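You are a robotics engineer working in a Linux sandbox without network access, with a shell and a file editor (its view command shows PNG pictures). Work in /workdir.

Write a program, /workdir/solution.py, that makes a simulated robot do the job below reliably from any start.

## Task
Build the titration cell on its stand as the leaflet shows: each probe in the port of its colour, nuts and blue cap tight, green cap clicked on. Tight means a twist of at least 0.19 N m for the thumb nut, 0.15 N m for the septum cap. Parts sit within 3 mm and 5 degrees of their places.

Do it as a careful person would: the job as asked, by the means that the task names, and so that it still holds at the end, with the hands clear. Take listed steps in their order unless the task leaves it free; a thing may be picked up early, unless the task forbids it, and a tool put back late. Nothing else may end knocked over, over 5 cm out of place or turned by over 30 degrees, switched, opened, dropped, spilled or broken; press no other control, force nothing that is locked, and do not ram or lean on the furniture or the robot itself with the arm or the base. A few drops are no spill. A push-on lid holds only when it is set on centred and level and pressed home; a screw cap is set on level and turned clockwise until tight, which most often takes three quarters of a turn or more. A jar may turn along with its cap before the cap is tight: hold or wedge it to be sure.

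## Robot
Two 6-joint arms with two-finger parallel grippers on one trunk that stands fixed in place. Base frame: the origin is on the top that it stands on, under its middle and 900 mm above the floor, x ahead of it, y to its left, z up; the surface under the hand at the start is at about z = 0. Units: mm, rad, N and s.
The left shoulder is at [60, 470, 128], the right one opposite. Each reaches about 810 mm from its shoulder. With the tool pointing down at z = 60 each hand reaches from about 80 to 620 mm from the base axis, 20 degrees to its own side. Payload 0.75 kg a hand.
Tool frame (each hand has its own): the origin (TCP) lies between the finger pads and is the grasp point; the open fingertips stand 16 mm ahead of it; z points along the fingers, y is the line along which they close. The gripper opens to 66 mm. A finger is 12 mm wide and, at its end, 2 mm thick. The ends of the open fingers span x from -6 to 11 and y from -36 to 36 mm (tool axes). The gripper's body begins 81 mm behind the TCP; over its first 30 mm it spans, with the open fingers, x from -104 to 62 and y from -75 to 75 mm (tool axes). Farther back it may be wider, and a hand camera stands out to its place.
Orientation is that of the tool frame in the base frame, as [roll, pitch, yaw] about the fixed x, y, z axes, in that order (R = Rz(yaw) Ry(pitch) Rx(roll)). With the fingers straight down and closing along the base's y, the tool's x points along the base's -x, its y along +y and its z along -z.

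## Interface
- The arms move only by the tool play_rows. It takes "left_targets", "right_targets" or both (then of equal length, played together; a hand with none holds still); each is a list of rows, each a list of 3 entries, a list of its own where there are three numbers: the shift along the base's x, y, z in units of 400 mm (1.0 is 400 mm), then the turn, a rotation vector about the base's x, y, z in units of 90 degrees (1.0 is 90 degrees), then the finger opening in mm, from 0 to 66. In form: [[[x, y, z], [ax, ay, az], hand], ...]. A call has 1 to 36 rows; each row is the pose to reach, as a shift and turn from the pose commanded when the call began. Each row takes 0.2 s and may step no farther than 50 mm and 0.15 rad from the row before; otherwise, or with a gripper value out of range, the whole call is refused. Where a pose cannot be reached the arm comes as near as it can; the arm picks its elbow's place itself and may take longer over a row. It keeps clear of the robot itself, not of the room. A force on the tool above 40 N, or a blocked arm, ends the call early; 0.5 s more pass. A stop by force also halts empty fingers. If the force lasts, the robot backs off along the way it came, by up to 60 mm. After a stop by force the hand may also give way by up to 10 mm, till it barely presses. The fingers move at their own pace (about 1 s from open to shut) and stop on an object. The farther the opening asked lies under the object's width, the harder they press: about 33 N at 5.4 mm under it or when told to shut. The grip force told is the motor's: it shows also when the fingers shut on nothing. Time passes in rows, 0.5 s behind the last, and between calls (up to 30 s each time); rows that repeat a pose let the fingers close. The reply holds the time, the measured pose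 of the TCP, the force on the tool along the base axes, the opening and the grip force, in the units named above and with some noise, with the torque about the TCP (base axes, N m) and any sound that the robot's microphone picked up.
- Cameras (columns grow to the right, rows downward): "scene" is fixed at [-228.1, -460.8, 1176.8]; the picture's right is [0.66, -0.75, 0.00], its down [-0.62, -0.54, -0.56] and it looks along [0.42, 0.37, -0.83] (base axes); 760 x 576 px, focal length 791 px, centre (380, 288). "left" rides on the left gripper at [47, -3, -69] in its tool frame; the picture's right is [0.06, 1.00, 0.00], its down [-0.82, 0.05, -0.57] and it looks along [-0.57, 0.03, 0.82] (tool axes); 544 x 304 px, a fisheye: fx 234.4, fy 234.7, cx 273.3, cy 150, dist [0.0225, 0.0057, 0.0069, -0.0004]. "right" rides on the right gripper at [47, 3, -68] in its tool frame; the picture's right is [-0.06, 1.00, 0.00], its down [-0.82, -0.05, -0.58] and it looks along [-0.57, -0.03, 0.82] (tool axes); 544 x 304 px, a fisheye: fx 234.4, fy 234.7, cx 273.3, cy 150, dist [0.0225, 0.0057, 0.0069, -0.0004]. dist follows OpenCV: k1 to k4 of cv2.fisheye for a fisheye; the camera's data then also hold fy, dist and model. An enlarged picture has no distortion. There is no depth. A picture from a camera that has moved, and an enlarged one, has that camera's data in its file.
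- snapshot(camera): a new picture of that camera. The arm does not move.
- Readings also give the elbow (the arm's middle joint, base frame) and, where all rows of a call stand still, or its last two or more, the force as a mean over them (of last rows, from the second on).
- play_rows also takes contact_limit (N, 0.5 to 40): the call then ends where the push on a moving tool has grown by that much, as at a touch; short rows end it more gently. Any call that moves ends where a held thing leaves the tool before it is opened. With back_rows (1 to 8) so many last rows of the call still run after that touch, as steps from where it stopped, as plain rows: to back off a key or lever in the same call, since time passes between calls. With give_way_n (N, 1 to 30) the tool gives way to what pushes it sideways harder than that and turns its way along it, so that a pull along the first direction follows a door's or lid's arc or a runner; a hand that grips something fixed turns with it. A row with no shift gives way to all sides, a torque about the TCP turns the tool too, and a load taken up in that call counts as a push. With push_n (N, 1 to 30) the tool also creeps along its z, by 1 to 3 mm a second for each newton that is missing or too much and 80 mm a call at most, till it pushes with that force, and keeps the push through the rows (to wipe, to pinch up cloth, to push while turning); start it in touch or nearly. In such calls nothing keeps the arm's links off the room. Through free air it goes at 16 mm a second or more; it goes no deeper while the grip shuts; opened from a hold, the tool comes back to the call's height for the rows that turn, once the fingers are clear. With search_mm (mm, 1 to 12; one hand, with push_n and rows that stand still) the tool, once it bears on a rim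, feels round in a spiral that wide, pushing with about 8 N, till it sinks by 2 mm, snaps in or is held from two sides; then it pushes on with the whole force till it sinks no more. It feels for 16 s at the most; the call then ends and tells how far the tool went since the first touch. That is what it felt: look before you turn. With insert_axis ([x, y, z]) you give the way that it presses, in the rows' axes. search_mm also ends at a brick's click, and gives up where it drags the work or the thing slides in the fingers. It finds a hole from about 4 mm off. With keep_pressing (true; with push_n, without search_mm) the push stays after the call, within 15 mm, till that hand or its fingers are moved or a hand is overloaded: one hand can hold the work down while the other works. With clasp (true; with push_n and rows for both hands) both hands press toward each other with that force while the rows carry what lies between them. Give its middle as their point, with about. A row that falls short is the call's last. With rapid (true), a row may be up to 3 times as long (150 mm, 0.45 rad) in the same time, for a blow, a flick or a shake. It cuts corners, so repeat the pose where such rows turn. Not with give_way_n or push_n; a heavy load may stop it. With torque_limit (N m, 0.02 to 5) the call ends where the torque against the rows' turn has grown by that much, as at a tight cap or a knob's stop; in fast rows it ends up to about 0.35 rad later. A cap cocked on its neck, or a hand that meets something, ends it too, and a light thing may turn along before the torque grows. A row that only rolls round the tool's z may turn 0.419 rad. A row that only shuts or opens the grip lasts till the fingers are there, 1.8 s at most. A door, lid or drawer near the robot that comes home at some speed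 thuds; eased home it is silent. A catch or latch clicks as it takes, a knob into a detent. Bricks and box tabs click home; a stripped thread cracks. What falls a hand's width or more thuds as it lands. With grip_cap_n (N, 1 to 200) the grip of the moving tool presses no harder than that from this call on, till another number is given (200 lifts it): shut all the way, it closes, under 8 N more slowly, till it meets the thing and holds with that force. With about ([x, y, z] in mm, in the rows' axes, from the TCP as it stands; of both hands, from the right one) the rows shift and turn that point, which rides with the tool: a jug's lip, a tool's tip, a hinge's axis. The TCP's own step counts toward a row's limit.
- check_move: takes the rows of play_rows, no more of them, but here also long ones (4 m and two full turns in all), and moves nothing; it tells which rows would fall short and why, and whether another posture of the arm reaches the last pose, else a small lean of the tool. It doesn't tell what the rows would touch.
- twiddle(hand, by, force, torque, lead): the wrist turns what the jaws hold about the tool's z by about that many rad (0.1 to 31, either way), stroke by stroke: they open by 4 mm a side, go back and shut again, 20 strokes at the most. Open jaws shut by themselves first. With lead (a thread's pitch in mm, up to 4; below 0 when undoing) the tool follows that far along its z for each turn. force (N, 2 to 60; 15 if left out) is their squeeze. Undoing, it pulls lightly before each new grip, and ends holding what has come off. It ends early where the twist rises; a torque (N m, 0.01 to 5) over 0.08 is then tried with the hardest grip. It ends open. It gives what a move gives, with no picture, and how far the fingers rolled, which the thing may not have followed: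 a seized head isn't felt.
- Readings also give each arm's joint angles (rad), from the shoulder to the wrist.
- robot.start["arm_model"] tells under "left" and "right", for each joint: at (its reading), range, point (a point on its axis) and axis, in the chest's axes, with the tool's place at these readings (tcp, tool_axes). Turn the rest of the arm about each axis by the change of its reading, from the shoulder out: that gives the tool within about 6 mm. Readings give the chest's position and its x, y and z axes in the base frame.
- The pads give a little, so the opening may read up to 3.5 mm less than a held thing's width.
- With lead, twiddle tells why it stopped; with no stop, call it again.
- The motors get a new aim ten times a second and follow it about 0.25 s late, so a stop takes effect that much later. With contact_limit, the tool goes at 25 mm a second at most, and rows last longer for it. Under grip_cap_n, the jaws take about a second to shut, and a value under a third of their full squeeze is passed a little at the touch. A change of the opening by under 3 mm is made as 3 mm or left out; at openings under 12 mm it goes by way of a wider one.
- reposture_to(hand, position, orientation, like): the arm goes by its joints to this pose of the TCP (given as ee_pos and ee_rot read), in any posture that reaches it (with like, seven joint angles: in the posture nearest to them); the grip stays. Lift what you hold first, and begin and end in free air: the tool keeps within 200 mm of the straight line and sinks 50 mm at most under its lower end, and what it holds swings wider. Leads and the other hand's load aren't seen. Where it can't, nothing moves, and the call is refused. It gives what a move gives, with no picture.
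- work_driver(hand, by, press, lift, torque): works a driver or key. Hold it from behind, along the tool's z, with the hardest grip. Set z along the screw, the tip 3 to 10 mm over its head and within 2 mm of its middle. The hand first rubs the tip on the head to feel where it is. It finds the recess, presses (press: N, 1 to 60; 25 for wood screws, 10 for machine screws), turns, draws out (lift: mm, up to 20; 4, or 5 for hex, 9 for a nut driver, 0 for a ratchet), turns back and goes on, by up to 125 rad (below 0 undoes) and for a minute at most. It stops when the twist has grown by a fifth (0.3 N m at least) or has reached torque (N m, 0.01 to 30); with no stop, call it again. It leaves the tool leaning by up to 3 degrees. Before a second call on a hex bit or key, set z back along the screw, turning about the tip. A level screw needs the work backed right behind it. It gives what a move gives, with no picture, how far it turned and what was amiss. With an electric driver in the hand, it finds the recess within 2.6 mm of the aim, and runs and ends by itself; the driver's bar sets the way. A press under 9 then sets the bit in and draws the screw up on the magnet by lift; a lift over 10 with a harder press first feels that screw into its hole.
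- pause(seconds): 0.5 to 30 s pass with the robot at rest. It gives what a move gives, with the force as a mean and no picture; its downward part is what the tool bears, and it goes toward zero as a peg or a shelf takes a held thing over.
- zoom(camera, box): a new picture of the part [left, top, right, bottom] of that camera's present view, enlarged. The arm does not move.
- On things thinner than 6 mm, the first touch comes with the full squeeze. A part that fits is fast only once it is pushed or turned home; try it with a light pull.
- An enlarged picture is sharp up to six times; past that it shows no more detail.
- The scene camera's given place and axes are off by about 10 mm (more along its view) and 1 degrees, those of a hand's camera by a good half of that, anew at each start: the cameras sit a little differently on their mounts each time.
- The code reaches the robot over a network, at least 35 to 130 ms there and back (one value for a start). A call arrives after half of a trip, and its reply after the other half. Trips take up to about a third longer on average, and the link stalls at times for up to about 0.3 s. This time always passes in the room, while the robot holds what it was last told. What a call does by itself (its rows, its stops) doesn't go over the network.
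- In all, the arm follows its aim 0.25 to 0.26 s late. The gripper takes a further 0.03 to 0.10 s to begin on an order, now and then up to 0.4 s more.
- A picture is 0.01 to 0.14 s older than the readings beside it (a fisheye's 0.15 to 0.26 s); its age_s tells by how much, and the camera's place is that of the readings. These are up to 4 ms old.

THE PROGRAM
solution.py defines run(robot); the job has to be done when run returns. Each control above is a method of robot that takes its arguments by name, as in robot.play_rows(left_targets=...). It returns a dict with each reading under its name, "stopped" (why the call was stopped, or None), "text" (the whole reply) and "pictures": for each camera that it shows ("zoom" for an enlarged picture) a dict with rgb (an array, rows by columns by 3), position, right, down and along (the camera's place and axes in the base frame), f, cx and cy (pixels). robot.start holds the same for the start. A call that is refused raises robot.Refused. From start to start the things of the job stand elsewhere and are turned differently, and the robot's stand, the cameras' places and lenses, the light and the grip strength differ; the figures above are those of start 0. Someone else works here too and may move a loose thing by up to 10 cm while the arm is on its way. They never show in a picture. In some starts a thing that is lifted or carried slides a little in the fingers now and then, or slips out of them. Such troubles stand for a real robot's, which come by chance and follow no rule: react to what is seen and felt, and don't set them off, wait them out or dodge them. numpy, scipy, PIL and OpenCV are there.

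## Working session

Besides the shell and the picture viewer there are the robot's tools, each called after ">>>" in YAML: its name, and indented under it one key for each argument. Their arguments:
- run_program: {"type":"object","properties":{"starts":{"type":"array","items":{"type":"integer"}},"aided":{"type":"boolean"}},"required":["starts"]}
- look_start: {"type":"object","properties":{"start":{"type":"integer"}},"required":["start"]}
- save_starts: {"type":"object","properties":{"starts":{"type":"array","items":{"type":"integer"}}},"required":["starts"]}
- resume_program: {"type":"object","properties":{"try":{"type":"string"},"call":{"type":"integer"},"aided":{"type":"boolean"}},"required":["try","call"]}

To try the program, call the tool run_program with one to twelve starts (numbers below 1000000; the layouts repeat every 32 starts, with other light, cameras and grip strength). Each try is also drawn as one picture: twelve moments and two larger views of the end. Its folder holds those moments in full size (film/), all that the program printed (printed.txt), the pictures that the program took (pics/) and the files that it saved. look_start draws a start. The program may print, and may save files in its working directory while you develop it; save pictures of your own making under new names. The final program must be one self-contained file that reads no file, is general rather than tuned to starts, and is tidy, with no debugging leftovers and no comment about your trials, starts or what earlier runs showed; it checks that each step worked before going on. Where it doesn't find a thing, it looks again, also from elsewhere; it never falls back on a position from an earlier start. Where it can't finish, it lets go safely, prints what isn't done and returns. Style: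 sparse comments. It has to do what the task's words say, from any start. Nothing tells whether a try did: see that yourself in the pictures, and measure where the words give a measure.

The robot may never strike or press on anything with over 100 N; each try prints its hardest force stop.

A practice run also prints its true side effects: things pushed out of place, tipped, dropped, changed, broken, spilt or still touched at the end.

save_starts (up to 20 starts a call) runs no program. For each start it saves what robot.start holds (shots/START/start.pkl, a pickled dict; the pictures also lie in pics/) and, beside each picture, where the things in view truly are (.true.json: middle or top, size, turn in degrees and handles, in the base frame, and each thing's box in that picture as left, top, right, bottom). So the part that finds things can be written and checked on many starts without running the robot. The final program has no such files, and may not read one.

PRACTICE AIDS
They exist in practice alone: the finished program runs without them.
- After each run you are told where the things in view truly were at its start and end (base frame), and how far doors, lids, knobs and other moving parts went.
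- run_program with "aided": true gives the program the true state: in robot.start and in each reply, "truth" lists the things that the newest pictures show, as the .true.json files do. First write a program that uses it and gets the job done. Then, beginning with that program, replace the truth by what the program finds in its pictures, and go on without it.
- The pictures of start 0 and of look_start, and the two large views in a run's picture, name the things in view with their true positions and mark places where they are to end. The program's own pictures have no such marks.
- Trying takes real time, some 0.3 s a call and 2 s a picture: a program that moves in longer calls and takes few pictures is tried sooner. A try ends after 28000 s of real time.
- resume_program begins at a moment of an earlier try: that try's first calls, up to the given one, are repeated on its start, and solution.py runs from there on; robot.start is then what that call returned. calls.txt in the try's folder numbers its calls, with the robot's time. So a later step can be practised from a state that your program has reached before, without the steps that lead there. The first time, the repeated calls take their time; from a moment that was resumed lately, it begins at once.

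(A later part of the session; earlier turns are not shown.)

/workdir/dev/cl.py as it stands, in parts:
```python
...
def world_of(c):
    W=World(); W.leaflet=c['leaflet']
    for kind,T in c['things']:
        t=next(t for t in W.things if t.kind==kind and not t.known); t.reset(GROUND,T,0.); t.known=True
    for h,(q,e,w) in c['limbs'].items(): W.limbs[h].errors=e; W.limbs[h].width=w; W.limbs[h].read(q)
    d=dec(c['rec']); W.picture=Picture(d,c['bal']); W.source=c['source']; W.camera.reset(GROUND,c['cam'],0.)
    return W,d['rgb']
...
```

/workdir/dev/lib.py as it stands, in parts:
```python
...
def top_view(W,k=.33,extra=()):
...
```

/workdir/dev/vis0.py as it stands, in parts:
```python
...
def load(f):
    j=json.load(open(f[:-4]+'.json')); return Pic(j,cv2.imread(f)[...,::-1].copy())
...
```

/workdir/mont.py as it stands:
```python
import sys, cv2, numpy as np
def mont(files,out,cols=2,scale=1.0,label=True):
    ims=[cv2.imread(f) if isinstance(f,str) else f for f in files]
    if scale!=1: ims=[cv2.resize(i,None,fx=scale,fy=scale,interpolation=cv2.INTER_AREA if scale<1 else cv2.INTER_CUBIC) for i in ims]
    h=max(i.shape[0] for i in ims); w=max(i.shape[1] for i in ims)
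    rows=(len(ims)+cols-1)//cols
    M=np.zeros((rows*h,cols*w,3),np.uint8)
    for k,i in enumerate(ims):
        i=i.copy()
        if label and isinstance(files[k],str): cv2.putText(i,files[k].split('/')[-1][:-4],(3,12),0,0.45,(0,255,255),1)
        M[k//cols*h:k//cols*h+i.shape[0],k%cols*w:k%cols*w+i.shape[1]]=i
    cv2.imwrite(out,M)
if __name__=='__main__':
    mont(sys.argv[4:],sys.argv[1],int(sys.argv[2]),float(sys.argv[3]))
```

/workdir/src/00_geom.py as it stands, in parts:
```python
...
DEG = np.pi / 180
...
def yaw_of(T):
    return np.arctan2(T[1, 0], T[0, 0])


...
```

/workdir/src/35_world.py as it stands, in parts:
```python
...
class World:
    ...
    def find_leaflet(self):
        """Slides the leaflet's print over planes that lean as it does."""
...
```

```bash
cd /workdir; cat src/35_world.py; cat dev/lib.py
```

```text
class Limb:
    """An arm's true pose: its readings, the offsets and sag of its joints, and what these leave over."""
    DOUBT = np.r_[np.array([1.3, 1.3, 1.3, 2, 2, 2]) * DEG, 0, .002, .004, .01, .01, 0]
    SLOP = spread(.25, .25, 1.2, 1.2)

    def __init__(self, belief, side):
        self.side, self.errors, self.width = side, np.zeros(12), 66.0
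        belief.enrol(self, 12)
        belief.blend(self.index, np.zeros((12, Belief.SIZE)), self.DOUBT)
        self.read(np.zeros(6))
        self.tool = Frame(belief, self, sigma=self.SLOP)
        self.mount = Frame(belief, self.tool)
        self.last_look = None

    def read(self, q):
        self.q, self.load = q, gravity_load(chain(self.side, q))
        self.nudge(0)

    def nudge(self, change):
        self.errors = self.errors + change
        self.angles = self.q + self.errors[:6] + self.errors[6:] * self.load
        self.frames = chain(self.side, self.angles)
        self.T = self.frames[-1]

    def jacobian(self):
        J, twists = GROUND.jacobian(), joint_twists(self.frames)
        J[:, self.index] = np.hstack([twists, twists * self.load])
        return J

    def as_read(self, angles):
        return angles - self.errors[:6] - self.errors[6:] * gravity_load(chain(self.side, angles))

    def age(self):
        """What a picture told of the leftover error fades as the arm moves away."""
        if self.last_look is not None:
            moved = pose_miss(self.last_look, self.T)
            keep = np.exp(-(norm(moved[3:]) + 200 * norm(moved[:3]) + 1) / 600)
            self.tool.local = exp(log(self.tool.local) * keep)
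            self.tool.loosen(self.SLOP * np.sqrt(1 - keep ** 2), keep)
        self.last_look = self.T

    def bodies(self):
        return [(UPPER_ARM, self.frames[1]), (FOREARM, self.frames[2]), (HAND, self.tool.T)]


class Thing(Frame):
    def __init__(self, belief, kind):
        super().__init__(belief)
        self.kind, self.shape, self.known, self.sightings = kind, SHAPES[kind], False, 0

    @property
    def middle(self):
        return carry(self.T, self.shape.middle)


LEAFLET_LEAN = 30 * DEG
LEAFLET = Shape([Solid([(x, y, z) for x in (-213, 213)
                        for y, z in ((-4, 0), (150, 267), (157, 265), (195, 0))])])
# How dark the leaflet is printed, in squares of 17 mm.
LEAFLET_PRINT = np.array([list(row) for row in (
    "244544444443311111111110 233444344443322111221111 211243124422244113431232 "
    "111212343224413334314511 135423675225423555324521 256523444335424656424521 "
    "333323234423334455433321 322242114521254224642211 237411231212322253213411 "
    "136411452125732397225511 135311452356654676424521 322231221344455556522311 "
    "321251011521112234542111 113111015940011126874101 115210015851001017984000 "
    "013211025651000017774000 114431112321111123333111 ").split()], np.float32)
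TABLE = np.array([(x, y, 0.0) for x in range(60, 900, 160) for y in range(-640, 641, 160)])

# Round stand-ins by which the large things are found before their turn is known.
BLOBS = {kind: Shape([drum(radius, 0, height, .1, colour)]) for kind, radius, height, colour in
         (("stand", 92, 30, BEIGE), ("rack", 130, 4, GREY), ("head", 60, 14, GREY))}
BLOBS["glass"] = glass_shape(GREEN * 7)
NEEDED = {"stand": .55, "rack": .7, "head": .65, "glass": .48}


class World:
    """Where everything is, as far as the pictures have shown."""

    def __init__(self):
        self.belief = Belief()
        self.limbs = {side: Limb(self.belief, side) for side in SIDES}
        self.scene, self.camera = Frame(self.belief), Frame(self.belief)
        self.things = [Thing(self.belief, kind) for kind in SHAPES for _ in range(3 if kind == "nut" else 1)]
        self.leaflet, self.leaflet_score = None, .45
        self.balance, self.picture, self.source = {}, None, None

    def __getitem__(self, kind):
        return next(thing for thing in self.things if thing.kind == kind)

    def missing(self):
        return [thing for thing in self.things if not thing.known]

    def fixtures(self):
        out = [(MAST, np.eye(4))] + [(FOOT, pose(shoulder(side) * (1, 1, 0))) for side in SIDES]
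        return out + ([] if self.leaflet is None else [(LEAFLET, self.leaflet)])

    def take_in(self, source, data):
        """Makes a picture the present one."""
        first = source not in self.balance
        if first:
            self.balance[source] = balance_of(data["rgb"])
        self.picture, self.source = Picture(data, self.balance[source]), source
        stated = self.picture.stated
        if source == "scene":
            if first:
                self.scene.reset(GROUND, stated, np.r_[np.full(3, .7 * DEG), 8, 8, 13])
            self.camera.reset(self.scene, np.eye(4), np.r_[np.full(3, 1e-4), .1, .1, .5])
            return
        limb = self.limbs[source]
        if first:
            limb.stated_mount = inv(chain(source, limb.q)[-1]) @ stated
            limb.mount.reset(limb.tool, limb.stated_mount, np.r_[np.full(3, .4 * DEG), 3, 3, 8])
        limb.read(follow(source, limb.q, stated @ inv(limb.stated_mount)))
        limb.age()
        self.camera.reset(limb.mount, np.eye(4), np.r_[np.full(3, 3e-4), .05, .05, .05])

    def blockers(self, thing):
        out = [(shape, T, 8) for shape, T in self.fixtures()]
        for side, limb in self.limbs.items():
            own = side == self.source
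            out += [(shape, T, 8) for shape, T in limb.bodies()[:1 if own else 3]]
            out.append((finger_shapes(round(limb.width)), limb.tool.T, .5 if own else 3))
        out += [(other.shape, other.T, -.5 if other.parent is thing or thing.parent is other else 1)
                for other in self.things if other.known and other is not thing]
        back = inv(self.camera.T)
        return [(shape, back @ T, grow) for shape, T, grow in out]

    def match(self, frame, shape, blockers, doubt=0.0):
        T, J = self.belief.relate(self.camera, frame)
        return Match(self.picture, shape, T, J @ self.belief.P @ J.T + np.diag(np.ones(6) * doubt ** 2), blockers)

    def accept(self, frame, match):
        T, J = self.belief.relate(self.camera, frame)
        offset = log(inv(T) @ match.guess)
        floor = .08 + .25 * T[2, 3] / match.picture.f
        blur = np.linalg.inv(np.eye(6) + match.info * spread(.15, .1, floor, floor) ** 2)
        pull = (match.info + match.prior) @ match.twist + match.info @ offset
        self.belief.correct(J, blur @ match.info, blur @ pull)

    def see_fingers(self):
        limb = self.limbs[self.source]
        match = self.match(limb.tool, fingertips(limb.width), [])
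        if match.score > .65 and match.surprise < 30:
            self.accept(limb.tool, match)
        return match

    def track(self, thing):
        """Looks for a known thing where it is believed to be; the match tells if it was seen."""
        match = self.match(thing, thing.shape, self.blockers(thing))
        vague = np.sqrt(np.diag(match.spread)[3:].sum()) > 15
        match.seen = match.score > (.62 if vague else .5) and match.surprise < 30 and match.shown > (.4 if vague else .15)
        if match.seen:
            self.accept(thing, match)
            thing.sightings += 1
        return match

    def track_all(self):
        known = [thing for thing in self.things if thing.known]
        return {thing: self.track(thing) for thing in sorted(known, key=lambda t: t.parent is not GROUND)}

    def ground_at(self, thing, place):
        """Height at which a thing rests at a place, and the doubt of its pose there."""
        rack, size = self["rack"], thing.shape.corners[:, 0].max()
        if rack.known and thing is not rack:
            outside = (abs(carry(inv(rack.T), place)[:2]) - (125, 110)).max()
            if outside < -size - 10:
                return 4.0, spread(.3, 0, 0, .3)
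            if outside < size + 10:
                return 2.0, spread(min(8, 110 / size), 0, 0, 2)
        return 0.0, spread(.15, 0, 0, .2)

    def scan(self, shape, cells, reach, step):
        """Poses on the table, within reach of the cells, at which the picture looks most like the shape."""
        picture, back, found = self.picture, inv(self.camera.T), []
        side = np.arange(-reach, reach + step / 2, step)
        shifts = np.stack(np.meshgrid(side, side, [0]), -1).reshape(-1, 3)
        for cell in cells:
            middle = cell + EZ * shape.middle[2]
            slides = picture.pixel(carry(back, middle + shifts))
            if not picture.inside(slides).any() or carry(back, middle)[2] < 60:
                continue
            slides = (slides - picture.pixel(carry(back, middle))).astype(np.float32)
            for yaw in np.arange(0, shape.turn + 1e-3, 2 * step / shape.radius):
                T = back @ pose(cell, EZ * yaw)
                points, normals, colours = shape.outline(inv(T)[:3, 3], 24 + int(shape.radius / 4))
                uv, normals, scale = picture.project(T, points, normals)
                uv = uv.astype(np.float32)[:, None] + slides
                score = picture.support(uv, normals, colours, max(1, .6 * step * np.median(scale)))
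                score = score.mean(0).reshape(len(side), -1)
                peaks = np.flatnonzero((score == cv2.dilate(score, np.ones((7, 7)))) & (score > .2))
                found += [(score.flat[i], cell + shifts[i], yaw) for i in peaks]
        return [entry[1:] for entry in sorted(found, key=lambda entry: -entry[0])[:200]]

    def is_free(self, thing, place):
        """Whether the thing could stand there without being inside another."""
        points = place + np.vstack([circle(.6 * thing.shape.corners[:, 0].max(), 8, n=6), 8 * EZ])
        others = [(t.shape, t.T) for t in self.things if t.known and t is not thing] + self.fixtures()
        return not any(norm(carry(T, shape.middle) - place) < shape.radius + thing.shape.radius
                       and shape.distance(carry(inv(T), points)).min() < 0 for shape, T in others)

    def discover(self, thing, cells=TABLE):
        """Searches the present picture for a thing whose place is not known."""
        shape, blockers, back = thing.shape, self.blockers(thing), inv(self.camera.T)
        step, reach = np.clip(shape.radius / 6, 2.8, 7.5), 80
        probes = shape.points[thin(len(shape.points), 30)]

        def best(found, count):
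            return list(islice(((place, yaw) for place, yaw in found if self.is_free(thing, place) and in_view(
                self.picture, back @ pose(place, EZ * yaw), probes, blockers).mean() > .4), count))

        blob = BLOBS.get(thing.kind)
        found = self.scan(blob or shape, cells, reach, blob.radius / 5 if blob else step)
        if blob and shape.turn:
            found = self.scan(shape, [place for place, _ in best(found, 3)], blob.radius / 2.5, step)
        matches = []
        for place, yaw in best(found, 6):
            height, doubt = self.ground_at(thing, place)
            T = pose(place + EZ * height, EZ * yaw)
            ray = inv(back @ T)[:3, 3] * .02
            wide = np.diag((doubt + spread(1, 5 * (shape.turn > 0), step * .7, 1)) ** 2)
            wide[3:, 3:] += np.outer(ray, ray)
            match = Match(self.picture, shape, back @ T, wide, blockers)
            matches.append((match.score * min(1, .5 + match.shown), match, T, doubt))
        self.debug = sorted(matches, key=lambda entry: -entry[0])
        score, match, T, doubt = max(matches, key=lambda entry: entry[0], default=(0,) * 4)
        if score < NEEDED.get(thing.kind, .72):
            return False
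        thing.reset(GROUND, T, doubt + spread(0, 15 * (thing.shape.turn > 0), 80, 0))
        self.accept(thing, match)
        thing.known, thing.sightings = True, 1
        if thing.kind == "rack":
            for kind, slot in SLOTS.items():
                if not self[kind].known:
                    self[kind].reset(thing, pose(slot), spread(1, 0, 1, .3))
                    self[kind].known = True
        return True

    def discover_all(self):
        for thing in self.missing():
            if thing.kind not in SLOTS:
                self.discover(thing)

    def find_leaflet(self):
        """Slides the leaflet's print over planes that lean as it does."""
        picture, back = self.picture, inv(self.camera.T)
        rows, columns = LEAFLET_PRINT.shape
        across, up = np.meshgrid(np.arange(-700, 700, 8.67), (rows - np.arange(rows)) * 17.46)
        for yaw, depth in product(np.radians([a + b for a in (-90, 90) for b in range(-24, 25, 3)]),
                                  range(-900, 900, 8)):
            T = rot(EZ * yaw) @ pose(EY * depth)
            if not 150 < T[0, 3] < 900 or inv(back @ T)[:3, 3] @ (0, -np.cos(LEAFLET_LEAN), .5) < 100:
                continue
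            points = np.stack([across, up * np.sin(LEAFLET_LEAN), up * np.cos(LEAFLET_LEAN)], -1)
            uv = picture.pixel(carry(back @ T, points))
            dark = -picture.sample(uv, int(np.clip(np.log2(12 * picture.f / norm((back @ T)[:3, 3])), 0, 4))).sum(-1)
            dark = np.maximum(dark - np.percentile(dark, 30), 0) ** .5
            for half in (0, 1):
                score = cv2.matchTemplate(dark[:, half::2].copy(), LEAFLET_PRINT ** .5, cv2.TM_CCOEFF_NORMED)[0]
                if score.max() > self.leaflet_score:
                    middle = across[0, half::2][score.argmax():][:columns].mean()
                    self.leaflet, self.leaflet_score = T @ pose(EX * middle), score.max()



import glob,pickle,sys,json,time,os
sys.path.insert(0,'/workdir')
from mont import mont
for _f in sorted(glob.glob('/workdir/src/[0-8]*.py')): exec(compile(open(_f).read(),_f,'exec'))
np.set_printoptions(suppress=True, precision=2, linewidth=170)
NAMES={'cell stirrer stand':'stand','centring ring':'centring ring','glass titration cell':'glass','stirring cross':'cross','seal ring':'seal ring','cell head':'head','rubber septum':'septum','drying tube':'drying tube','platinum electrode':'electrode','dosing tip':'dosing tip','drain tube':'drain tube','thumb nut':'nut','septum cap':'blue cap','vent cap':'green cap','probe holder':'rack'}
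def true_pose(t):
    T=pose([*t['centre'][:2],t['centre'][2]-t['size'][2]/2 if t['tilt'] else t['foot_top_z'][0]],EZ*t['yaw']*DEG)
    if t['name']=='cell head': T=T@pose([0,-11.5,0])
    return T
def dec(rec):
    d=dict(rec); d['rgb']=cv2.imdecode(rec['png'],1)[...,::-1].copy(); return d
def overlay(rgb,ms,k=1,crop=None,size=360):
    img=np.ascontiguousarray(rgb[...,::-1]); o=np.zeros(2)
    if crop is not None:
        uv=crop.picture.project(crop.T,crop.points,crop.normals)[0]; c=(uv.min(0)+uv.max(0))/2; h=np.ptp(uv,axis=0).max()*.62+4
        k=size/2/h; o=c-h
        img=cv2.warpAffine(img,np.array([[k,0,-k*o[0]],[0,k,-k*o[1]]]),(size,size),flags=cv2.INTER_CUBIC)
    elif k!=1: img=cv2.warpAffine(img,np.array([[k,0,0],[0,k,0.]]),(int(img.shape[1]*k),int(img.shape[0]*k)),flags=cv2.INTER_CUBIC)
    for m in ms:
        if m.count<12 or not hasattr(m,'fits') or len(m.fits)!=len(m.points): continue
        uv=m.picture.project(m.T,m.points,m.normals)[0]
        for u,f in zip((uv-o)*k,m.fits):
            if (abs(u)<5000).all(): cv2.circle(img,tuple(int(x) for x in np.round(u*16)),12,(0,255,0) if f>.5 else (255,0,255),-1,cv2.LINE_AA,4)
    return img
def myq(h,q): return np.array(q)[[0,1,3,4,5,6]]*SIGNS[h]
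def rec_q(r):
    T=np.eye(4); T[:3,:3]=r['R']; T[:3,3]=r['p']; return follow(r['hand'],myq(r['hand'],r['q']),T)
def wire(img,W,shape,T,col=(0,255,255),k=1):
    back=inv(W.camera.T)@T
    for s in shape.solids:
        P=carry(back,s.corners)
        if P[:,2].min()<5: continue
        h=cv2.convexHull((W.picture.pixel(P)*k*16).clip(-1e6,1e6).astype(np.int32)); cv2.polylines(img,[h],True,col,1,cv2.LINE_AA,4)
    return img
def draw_world(W,rgb,ms=(),k=1):
    img=overlay(rgb,ms,k)
    for sh,T in W.fixtures(): wire(img,W,sh,T,k=k)
    for l in W.limbs.values():
        if l.side==W.source: continue
        for sh,T in l.bodies()+[(finger_shapes(round(l.width)),l.tool.T)]: wire(img,W,sh,T,(255,200,0),k=k)
    return img
def errors(W,truth):
    out={}
    for t in W.things:
        c=[true_pose(u) for u in truth if NAMES[u['name']]==t.kind]
        if not c: continue
        if not t.known: out.setdefault(t.kind,[]).append(None); continue
        T=min(c,key=lambda T:norm(T[:3,3]-t.T[:3,3])); y=0
        if t.shape.turn: y=((yaw_of(t.T)-yaw_of(T)+t.shape.turn/2)%t.shape.turn-t.shape.turn/2)/DEG
        out.setdefault(t.kind,[]).append(np.r_[t.T[:3,3]-T[:3,3],y])
    return out
def top_view(W,k=.33,extra=()):
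    img=np.full((int(1000*k),int(1500*k),3),235,np.uint8)
    px=lambda P:np.c_[(750-P[:,1])*k,(900-P[:,0])*k]
    for sh,T in W.fixtures()+[(t.shape,t.T) for t in sorted(W.things,key=lambda t:-t.shape.radius) if t.known]+list(extra):
        for s in (sh.solids[:1] if sh is MAST else sh.solids):
            c=(120,120,120) if s.colour is None else tuple(float(v) for v in np.clip(130+unit(s.colour)[::-1]*130,0,255))
            cv2.polylines(img,[cv2.convexHull((px(carry(T,s.corners))*16).astype(np.int32))],True,c,1,cv2.LINE_AA,4)
    for h in SIDES:
        for r in (480,600): cv2.circle(img,tuple(int(v) for v in px(shoulder(h)[None])[0]),int(r*k),(200,170,170),1,cv2.LINE_AA)
    return img
```

```bash
cd /workdir; cat dev/t2.py dev/t3.py dev/cl.py dev/coll.py dev/e5.py dev/build.py dev/sub.py dev/d4pose.py mont.py; ls runs start0/pics shots | head -100
```

```text
from lib import *
def survey(s,verbose=False):
    D=pickle.load(open(f'../runs/008_start{s}/log.pkl','rb')); W=World(); full=D['scene'][0]; truth=D['start']['truth']; ims=[]
    for h in SIDES: W.limbs[h].read(myq(h,full['q'][h]))
    t0=time.time(); txt=''
    def disc(tag):
        nonlocal txt
        for th in W.missing():
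            if th.kind in SLOTS: continue
            ok=W.discover(th)
            if ok and (tag!='f' or W.debug[0][0]<.75) or (not ok and W.debug and W.debug[0][0]>.58): txt+=' %s:%s:%d%s'%(tag,th.kind[:4],100*W.debug[0][0],'' if ok else '!')
    W.take_in('scene',dec(full)); W.find_leaflet(); disc('f'); W.track_all()
    for r in D['scene'][1:5]:
        W.take_in('scene',dec(r)); W.track_all(); disc('t')
    t1=time.time()
    for h in SIDES:
        for i,r in enumerate(D[h]):
            W.limbs[h].read(rec_q(r)); W.limbs[h].width=r['width']; d=dec(r); W.take_in(h,d); mf=W.see_fingers(); ms=W.track_all(); disc(h[0]+str(i))
            if verbose: print(h,i,'f%.2f'%mf.score,' '.join('%s%d/%d%s'%(t.kind[:4],m.score*100,m.surprise,'' if m.seen else '!') for t,m in ms.items() if m.count>=12))
            ims.append(draw_world(W,d['rgb'],[mf,*ms.values()]))
        W.limbs[h].read(myq(h,full['q'][h]))
    E=errors(W,truth); e=np.array([x for v in E.values() for x in v if x is not None])
    print(s,'t %.1f %.1f'%(t1-t0,time.time()-t1),txt,'MISS',[t.kind for t in W.missing()],'BAD',[k for k,v in E.items() for x in v if x is not None and (norm(x[:3]-np.median(e,0)[:3])>8 or abs(x[3])>3)],'mean',e.mean(0)[:2],'sd',e.std(0)[:3])
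    if verbose:
        for h,l in W.limbs.items(): print(h,l.errors[:6]/DEG,l.errors[7:11]*1000,log(inv(l.stated_mount)@l.mount.local)*[57,57,57,1,1,1])
    return W,ims
if __name__=='__main__':
    for s in map(int,sys.argv[1:]): W,ims=survey(s,len(sys.argv)==2)
    mont(ims,'../tmp/a.png',4,.8)
from lib import *
def true_world(truth):
    W=World(); used=set()
    for u in truth:
        th=next(t for t in W.things if t.kind==NAMES[u['name']] and not t.known)
        th.reset(GROUND,true_pose(u),spread(.2 if not u['tilt'] else 8,.3*(th.shape.turn>0),.35,.3 if not u['tilt'] else 2)); th.known=True
    return W
def run(s,verbose):
    D=pickle.load(open(f'../runs/008_start{s}/log.pkl','rb')); full=D['scene'][0]
    truth=[r['truth'] for r in D['scene'][5:]]
    W=true_world(D['start']['truth']); ims=[]; out=[]
    for h in SIDES: W.limbs[h].read(myq(h,full['q'][h]))
    W.take_in('scene',dec(full)); W.find_leaflet()
    for h in SIDES:
        for rep in range(2):
          for i,r in enumerate(D[h]):
            L=W.limbs[h]; L.read(rec_q(r)); L.width=r['width']; d=dec(r); W.take_in(h,d)
            if rep: W.camera.loosen(np.r_[np.full(3,.01),3,3,3])
            mf=W.see_fingers() if not rep else None; ms=W.track_all()
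            sg=np.sqrt(np.diag(W.camera.jacobian()@W.belief.P@W.camera.jacobian().T))
            if rep:
                J=adjoint(inv(W.camera.T))@W.camera.jacobian(); C=J@W.belief.P@J.T
                out.append(dict(h=h,q=L.q.copy(),T=W.camera.T.copy(),C=C,mount=L.stated_mount,n=sum(m.seen for m in ms.values())))
                if verbose: print(h,i,' '.join('%s%d/%d%s'%(t.kind[:4],m.score*100,m.surprise,'' if m.seen else '!') for t,m in ms.items() if m.count>=12))
                ims.append(draw_world(W,d['rgb'],[*ms.values()]))
        W.limbs[h].read(myq(h,full['q'][h]))
    if verbose:
        for h,l in W.limbs.items(): print(h,l.errors[:6]/DEG,l.errors[7:11]*1000,log(inv(l.stated_mount)@l.mount.local)*[57,57,57,1,1,1])
    return out,ims
if __name__=='__main__':
    for s in map(int,sys.argv[1:]): out,ims=run(s,True)
    mont(ims,'../tmp/a.png',4,.8)
from lib import *
C=pickle.load(open('/workdir/dev/coll.pkl','rb'))
def world_of(c):
    W=World(); W.leaflet=c['leaflet']
    for kind,T in c['things']:
        t=next(t for t in W.things if t.kind==kind and not t.known); t.reset(GROUND,T,0.); t.known=True
    for h,(q,e,w) in c['limbs'].items(): W.limbs[h].errors=e; W.limbs[h].width=w; W.limbs[h].read(q)
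    d=dec(c['rec']); W.picture=Picture(d,c['bal']); W.source=c['source']; W.camera.reset(GROUND,c['cam'],0.)
    return W,d['rgb']
def cases(kind,tags,shown=.7):
    for c in C:
        if c['tag'] not in tags: continue
        T=[T for k,T in c['things'] if k==kind]
        if not T: continue
        P=carry(inv(c['cam'])@T[0],SHAPES[kind].middle); r=c['rec']
        if P[2]<20 or abs(P[0]/P[2])*r['f']>r['cx'] or abs(P[1]/P[2])*r['f']>r['cy']: continue
        W,rgb=world_of(c); th=W[kind]
        m=W.match(th,th.shape,W.blockers(th),spread(.3,1*(th.shape.turn>0),1,.5))
        if m.shown>shown and m.count>=12: yield c,W,rgb,m
def both(rgb,m,size=260):
    return [overlay(rgb,[],crop=m,size=size),overlay(rgb,[m],crop=m,size=size)]
if __name__=='__main__':
    kind=sys.argv[1]; L=[(c['s'],m.score,overlay(rgb,[m] if sys.argv[3]=='1' else [],crop=m,size=250)) for c,W,rgb,m in cases(kind,sys.argv[2].split(','))]
    print([(s,round(sc,2)) for s,sc,_ in L]); mont([L[i][2] for i in thin(len(L),24)],'../tmp/a.png',6)
"""Collects, for each thing, pictures with true camera-relative poses."""
from lib import *
from t3 import true_world
from d4pose import rack_pose
out=[]
for s in (0,1,2,3,4,7,8,10,12,15,16,17):
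    D=pickle.load(open(f'../runs/008_start{s}/log.pkl','rb')); full=D['scene'][0]; truth=D['start']['truth']
    W=true_world(truth); Tr=rack_pose(truth)
    if Tr is not None: W['rack'].reset(GROUND,Tr,spread(.1,.3,.5,.2)); W['rack'].known=True
    for h in SIDES: W.limbs[h].read(myq(h,full['q'][h]))
    W.take_in('scene',dec(full)); W.find_leaflet()
    def keep(r,tag):
        out.append(dict(s=s,tag=tag,rec={k:v for k,v in r.items() if k in('png','position','right','down','along','f','cx','cy')},bal=W.balance[W.source],cam=W.camera.T.copy(),source=W.source,
          things=[(t.kind,t.T.copy()) for t in W.things if t.known],leaflet=W.leaflet,limbs={h:(l.q.copy(),l.errors.copy(),l.width) for h,l in W.limbs.items()}))
    for k,r in enumerate([full,full]+D['scene'][1:]):
        W.take_in('scene',dec(r)); W.track_all()
        if k: keep(r,r['tag'])
    for h in SIDES:
      for rep in range(2):
        for i,r in enumerate(D[h]):
            L=W.limbs[h]; L.read(rec_q(r)); L.width=r['width']; W.take_in(h,dec(r))
            if not rep: W.see_fingers()
            ms=W.track_all()
            if rep and sum(m.seen for m in ms.values())>2: keep(r,h)
      W.limbs[h].read(myq(h,full['q'][h]))
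pickle.dump(out,open('coll.pkl','wb')); print(len(out))
import pickle
def run(robot):
    W=World(); arms={s:Arm(robot,W.limbs[s]) for s in SIDES}; log_=[]; rng=np.random.default_rng(1)
    move=Arm.move
    def logged(self,path,**k):
        r=dict(side=self.side,q0=self.limb.q.copy(),path=np.array(path),slack=np.zeros(6),tag=tag)
        move(self,path,**k); r.update(q=self.limb.q.copy(),aim=self.aim.copy(),F=self.reply[self.side+'_ft_force'],t=self.reply['t']); log_.append(r)
    Arm.move=logged; tag='start'
    for s,a in arms.items():
        T=a.limb.T.copy(); T[2,3]=315; a.steer(np.eye(4),T,step=30); a.go(posture(s,280,-20*DEG*SIDES[s],315))
    for s,a in list(arms.items())[:1]:
        for r,z,tilt in ((300,190,0),(450,190,0),(520,190,0),(400,240,0),(620,200,35),(690,200,55),(380,200,45),(480,200,0)):
            b=rng.uniform(5,25)*DEG*SIDES[s]; roll=rng.uniform(-1.5,1.5)*(tilt==0)
            q=posture(s,r,b,z+45,tilt*DEG,roll)
            if not within_range(q): q=posture(s,r,b,z+20,tilt*DEG,roll)
            tag='via'; a.go(posture(s,min(r,350),b,330,tilt*DEG,roll)); tag='hover'; a.go(q)
            goal=chain(s,posture(s,r,b,z,tilt*DEG,roll))[-1]; grip=inv(goal)@pose(goal[:3,3]-EZ*20); goal=goal@grip
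            for h,n in ((18,3),(8,.7),(3,.3),(3,.7),(3,0),(-5,0)):
                goal=pose(np.r_[rng.normal(size=2)*n,0])@goal; tag='h%d_%.1f'%(h,n); G=pose(EZ*h)@goal
                a.steer(grip,G);  T=a.limb.T@grip; log_[-1].update(err=T[:3,3]-G[:3,3],tilt=angle_between(T[:3,2],EZ),case=(r,z,tilt))
            tag='up'; a.steer(grip,pose(EZ*20)@goal)
        a.go(posture(s,280,0,315))
    pickle.dump(log_,open('log.pkl','wb'))
"""usage: build.py [extra dev files...]   (none: the clean program)"""
import sys,glob
parts=[open(f).read().strip('\n') for f in sorted(glob.glob('/workdir/src/[0-9]*.py'))]+[open('/workdir/dev/'+f).read() for f in sys.argv[1:]]
open('/workdir/solution.py','w').write('\n\n\n'.join(parts)+'\n')
def sub(f,a,b):
    f='/workdir/'+f; s=open(f).read(); assert s.count(a)==1,(f,a[:60],s.count(a)); open(f,'w').write(s.replace(a,b))
from lib import *
def rack_pose(truth):
    P={NAMES[u['name']]:np.array(u['centre'][:2],float) for u in truth if NAMES[u['name']] in SLOTS}
    if len(P)<4: return None
    a=np.array([SLOTS[k][:2] for k in P],float); b=np.array(list(P.values()))
    d=np.polyfit(a[:,0],b,1); yaw=np.arctan2(d[0][1],d[0][0])
    return pose([*d[1],0],EZ*yaw)@pose([0,-80,0])
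import sys, cv2, numpy as np
def mont(files,out,cols=2,scale=1.0,label=True):
    ims=[cv2.imread(f) if isinstance(f,str) else f for f in files]
    if scale!=1: ims=[cv2.resize(i,None,fx=scale,fy=scale,interpolation=cv2.INTER_AREA if scale<1 else cv2.INTER_CUBIC) for i in ims]
    h=max(i.shape[0] for i in ims); w=max(i.shape[1] for i in ims)
    rows=(len(ims)+cols-1)//cols
    M=np.zeros((rows*h,cols*w,3),np.uint8)
    for k,i in enumerate(ims):
        i=i.copy()
        if label and isinstance(files[k],str): cv2.putText(i,files[k].split('/')[-1][:-4],(3,12),0,0.45,(0,255,255),1)
        M[k//cols*h:k//cols*h+i.shape[0],k%cols*w:k%cols*w+i.shape[1]]=i
    cv2.imwrite(out,M)
if __name__=='__main__':
    mont(sys.argv[4:],sys.argv[1],int(sys.argv[2]),float(sys.argv[3]))
runs:
002_start0
003_start2
004_start2
005_start1
005_start10
005_start6
005_start7
006_start14
006_start18
006_start5
006_start6
007_start10
007_start9
008_start0
008_start1
008_start10
008_start12
008_start15
008_start16
008_start17
008_start2
008_start3
008_start4
008_start7
008_start8
009_start1
009_start18
009_start8
009_start9
010_start1
010_start8
010_start9

shots:
0
1
10
11
12
13
14
15
16
17
18
19
2
3
4
5
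6
7
8
9

start0/pics:
000_left.json
000_left.png
000_right.json
000_right.png
000_scene.json
000_scene.png
```

View /workdir/start0/pics/000_scene.png

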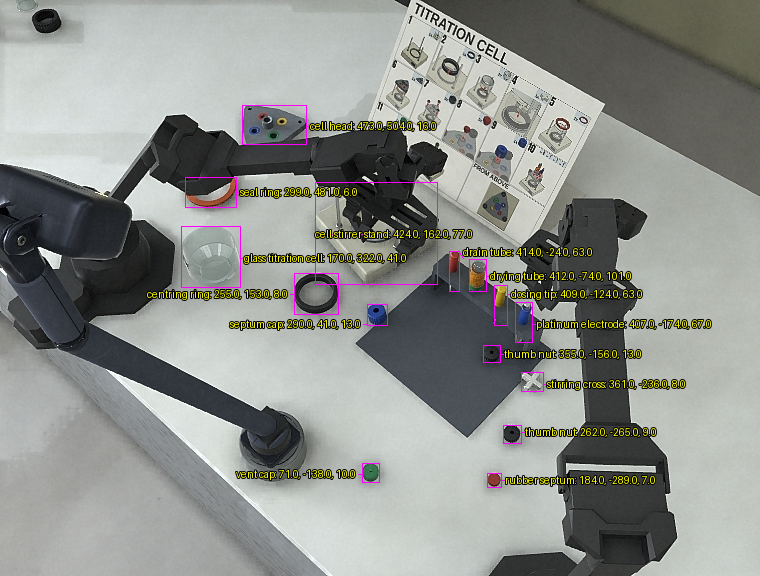

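```bash
cd /workdir; ls tmp | head -80; ls runs/002_start0 runs/002_start0/pics runs/003_start2/pics | head -80; cd dev; cat > lay.py <<'E'
from cl import *
ims=[]
for c in C:
    if c['tag']=='full':
        W,rgb=world_of(c); W.leaflet=None; W.leaflet_score=.45; W.find_leaflet()
        im=top_view(W,.3); cv2.putText(im,str(c['s']),(5,20),0,.6,(0,0,255),2); ims.append(im); print(c['s'],W.leaflet_score,W.leaflet[:2,3],yaw_of(W.leaflet)/DEG)
mont(ims,'../tmp/a.png',3)
E
python lay.py
```

```text
a.png
b.png
c.png
c.txt
g.txt
lags.pkl
leaflet.png
leaflet.txt
m0.png
m1.png
runs/002_start0:
calls.txt
film
film.png
pics
printed.txt
solution.py

runs/002_start0/pics:
000_left.json
000_left.png
000_right.json
000_right.png
000_scene.json
000_scene.png
001_zoom.json
001_zoom.png

runs/003_start2/pics:
000_left.json
000_left.png
000_right.json
000_right.png
000_scene.json
000_scene.png
001_zoom.json
001_zoom.png
002_zoom.json
002_zoom.png
003_zoom.json
003_zoom.png
004_zoom.json
004_zoom.png
005_zoom.json
005_zoom.png
006_zoom.json
006_zoom.png
007_zoom.json
007_zoom.png
008_zoom.json
008_zoom.png
0 0.8427111 [571.73 132.72] -93.0
1 0.8896391 [570.01  48.91] -84.0
2 0.8722625 [578.87 151.8 ] -99.0
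3 0.80787516 [283.31 -55.12] 96.0
4 0.852886 [ 308.   -136.45] 90.0
7 0.7769042 [574.1  -31.78] -99.0
8 0.8491827 [587.01 203.18] -99.0
10 0.8445251 [588.2  -54.57] -78.0
12 0.84881824 [569.97  53.64] -87.0
15 0.76934457 [ 276.   -119.11] 90.0
16 0.5492381 [556.62  99.81] -84.0
17 0.8043208 [308.   -84.43] 90.0
```

View /workdir/tmp/a.png

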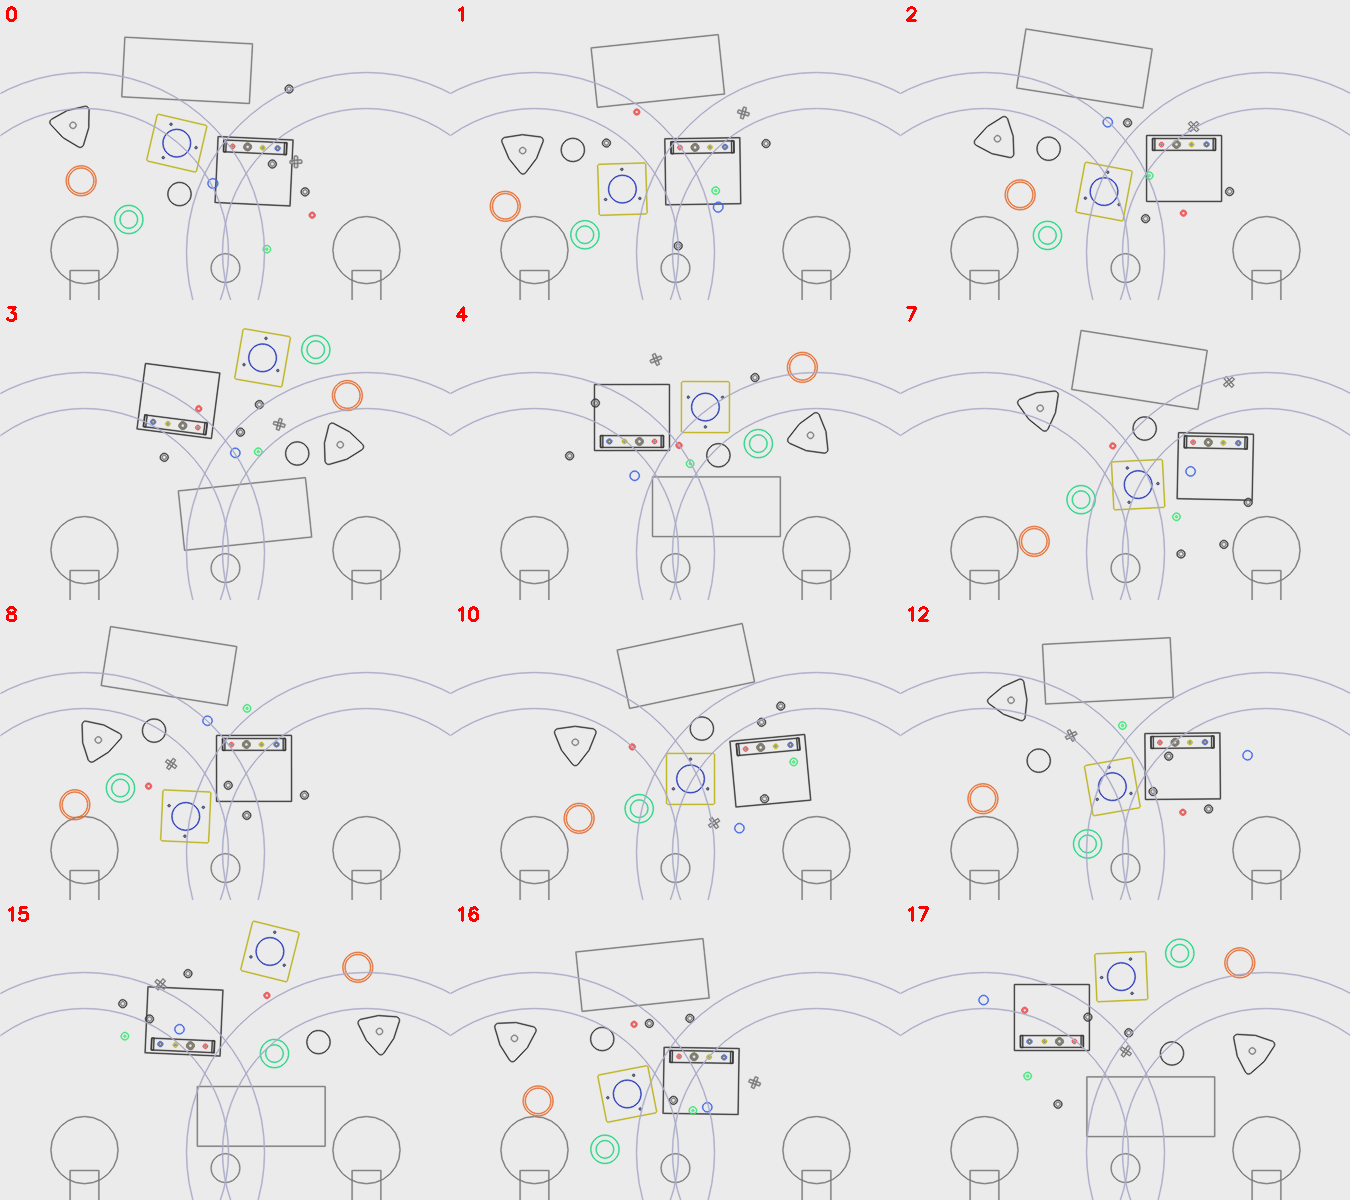

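View /workdir/tmp/leaflet.png

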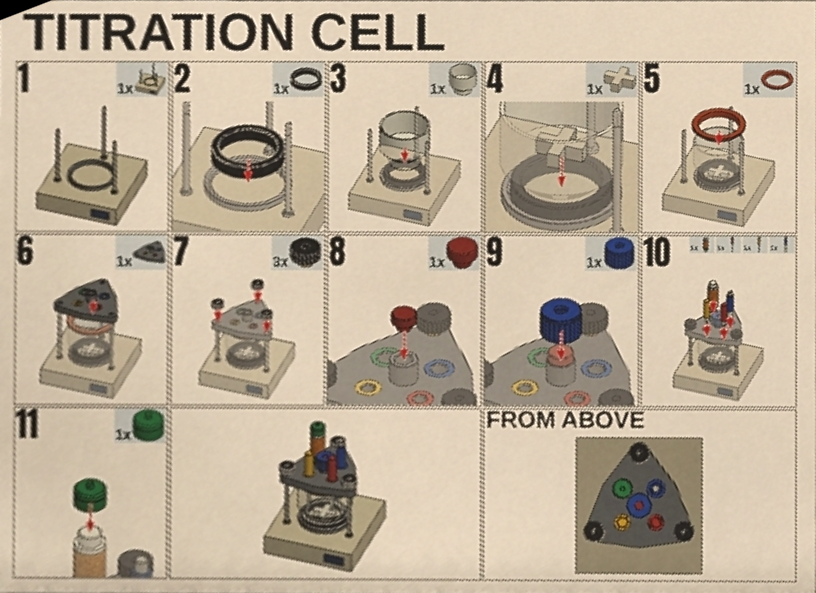

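```bash
cd /workdir; cat runs/010_start1/printed.txt | head -40; head -20 runs/010_start1/calls.txt | cut -c1-250; python - <<'E'
import pickle
D=pickle.load(open('/workdir/shots/0/start.pkl','rb'))
print(D.keys()); print(D.get('text','')[:1500])
E
cat shots/0/pics/*scene.true.json | head -c 2500
```

```text
1 1.4 s play_rows
2 5.0 s play_rows
3 6.3 s play_rows
4 9.9 s play_rows
5 13.3 s play_rows
6 15.2 s play_rows
7 16.8 s play_rows
8 18.0 s play_rows
9 19.1 s play_rows
10 20.3 s play_rows
11 21.5 s play_rows
12 22.6 s play_rows
13 24.2 s play_rows
14 28.6 s play_rows
15 30.6 s play_rows
16 32.3 s play_rows
17 33.5 s play_rows
18 34.7 s play_rows
19 35.9 s play_rows
20 37.0 s play_rows
dict_keys(['stopped', 'text', 't', 'left_ee_pos', 'left_ee_rot', 'left_ft_force', 'left_moment', 'left_width', 'left_grasp_force', 'left_joint angles', 'left_elbow', 'right_ee_pos', 'right_ee_rot', 'right_ft_force', 'right_moment', 'right_width', 'right_grasp_force', 'right_joint angles', 'right_elbow', 'chest position', 'chest axes', 'pictures', 'arm_model'])
t: 0.0
left_ee_pos: [287.8, 16.8, 224.8]
left_ee_rot: [3.126, -0.007, 3.137]
left_ft_force: [0.7, -1.0, 0.4]
left_moment: [-0.01, -0.03, -0.03]
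left_width: 66.1
left_grasp_force: 0.1
left_joint angles: [1.105, 0.625, 0.0, 0.648, 0.0, 1.887, 1.1]
left_elbow: [160.9, 270.1, 336.9]
right_ee_pos: [324.8, -262.0, 284.9]
right_ee_rot: [-3.135, -0.012, -3.138]
right_ft_force: [0.5, -0.4, -0.1]
right_moment: [-0.03, 0.02, 0.02]
right_width: 66.1
right_grasp_force: 0.0
right_joint angles: [0.663, -0.051, 0.0, 1.44, 0.003, 1.765, 0.66]
right_elbow: [95.2, -442.9, 431.0]
chest position: [-0.2, -0.0, 127.9]
chest axes: [[1.0, -0.0002, 0.0], [0.0002, 1.0, 0.0], [0.0, 0.0, 1.0]]
{"time_s": 0.0, "things": [{"name": "cell stirrer stand", "centre": [424.0, 162.0, 77.0], "size": [160.0, 170.0, 153.0], "yaw": 167.0, "tilt": 0, "foot_top_z": [0.0, 153.0], "box": [315, 182, 437, 284]}, {"name": "centring ring", "centre": [255.0, 153.0, 8.0], "size": [78.0, 78.0, 16.0], "yaw": -71.0, "tilt": 0, "foot_top_z": [0.0, 16.0], "box": [294, 273, 338, 314]}, {"name": "glass titration cell", "centre": [170.0, 322.0, 41.0], "size": [94.0, 94.0, 82.0], "yaw": -117.0, "tilt": 0, "foot_top_z": [0.0, 82.0], "box": [181, 226, 240, 287]}, {"name": "stirring cross", "centre": [361.0, -236.0, 8.0], "size": [38.0, 38.0, 12.0], "yaw": -178.0, "tilt": 7, "foot_top_z": [0.0, 17.0], "box": [521, 372, 543, 391]}, {"name": "seal ring", "centre": [299.0, 481.0, 6.0], "size": [100.0, 100.0, 12.0], "yaw": 94.0, "tilt": 0, "foot_top_z": [0.0, 12.0], "box": [185, 177, 236, 207]}, {"name": "cell head", "centre": [473.0, 504.0, 16.0], "size": [138.0, 131.0, 32.0], "yaw": 111.0, "tilt": 0, "foot_top_z": [0.0, 32.0], "box": [242, 105, 306, 144]}, {"name": "rubber septum", "centre": [184.0, -289.0, 7.0], "size": [20.0, 20.0, 14.0], "yaw": -110.0, "tilt": 0, "foot_top_z": [0.0, 14.0], "box": [487, 473, 501, 487]}, {"name": "drying tube", "centre": [412.0, -74.0, 101.0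], "size": [24.0, 24.0, 80.0], "yaw": -93.0, "tilt": 0, "foot_top_z": [61.0, 141.0], "box": [469, 259, 486, 291]}, {"name": "platinum electrode", "centre": [407.0, -174.0, 67.0], "size": [16.0, 16.0, 118.0], "yaw": -93.0, "tilt": 0, "foot_top_z": [8.0, 126.0], "box": [515, 302, 532, 342]}, {"name": "dosing tip", "centre": [409.0, -124.0, 63.0], "size": [14.0, 14.0, 110.0], "yaw": -93.0, "tilt": 0, "foot_top_z": [8.0, 118.0], "box": [494, 285, 507, 325]}, {"name": "drain tube", "centre": [414.0, -24.0, 63.0], "size": [14.0, 14.0, 110.0], "yaw": -93.0, "tilt": 0, "foot_top_z": [8.0, 118.0], "box": [449, 251, 459, 291]}, {"name": "thumb nut", "centre": [262.0, -265.0, 9.0], "size": [26.0, 26.0, 17.0], "yaw": 75.0, "tilt": 0, "foot_top_z": [0.0, 17.0], "box": [503, 425, 521, 443]}, {"name": "thumb nut", "centre": [605.0, -212.0, 9.0], "size": [26.0, 26.0, 17.0], "yaw": 133.0, "tilt": 0, "foot_top_z": [0.0, 17.0]}, {"name": "thumb nut", "centre": [355.0, -156.0, 13.0], "size": [26.0, 26.0, 17.0], "yaw": 99.0, "tilt": 0, "foot_top_z": [4.0, 21.0], "box": [483, 345, 500, 362]}, {"name": "septum cap", "centre": [290.0, 41.0, 13.0], "size": [31.0, 31.0, 21.0], "yaw": -113.0, "tilt": 11, "foot_top_z": [-1.0, 27.0], "box"
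```

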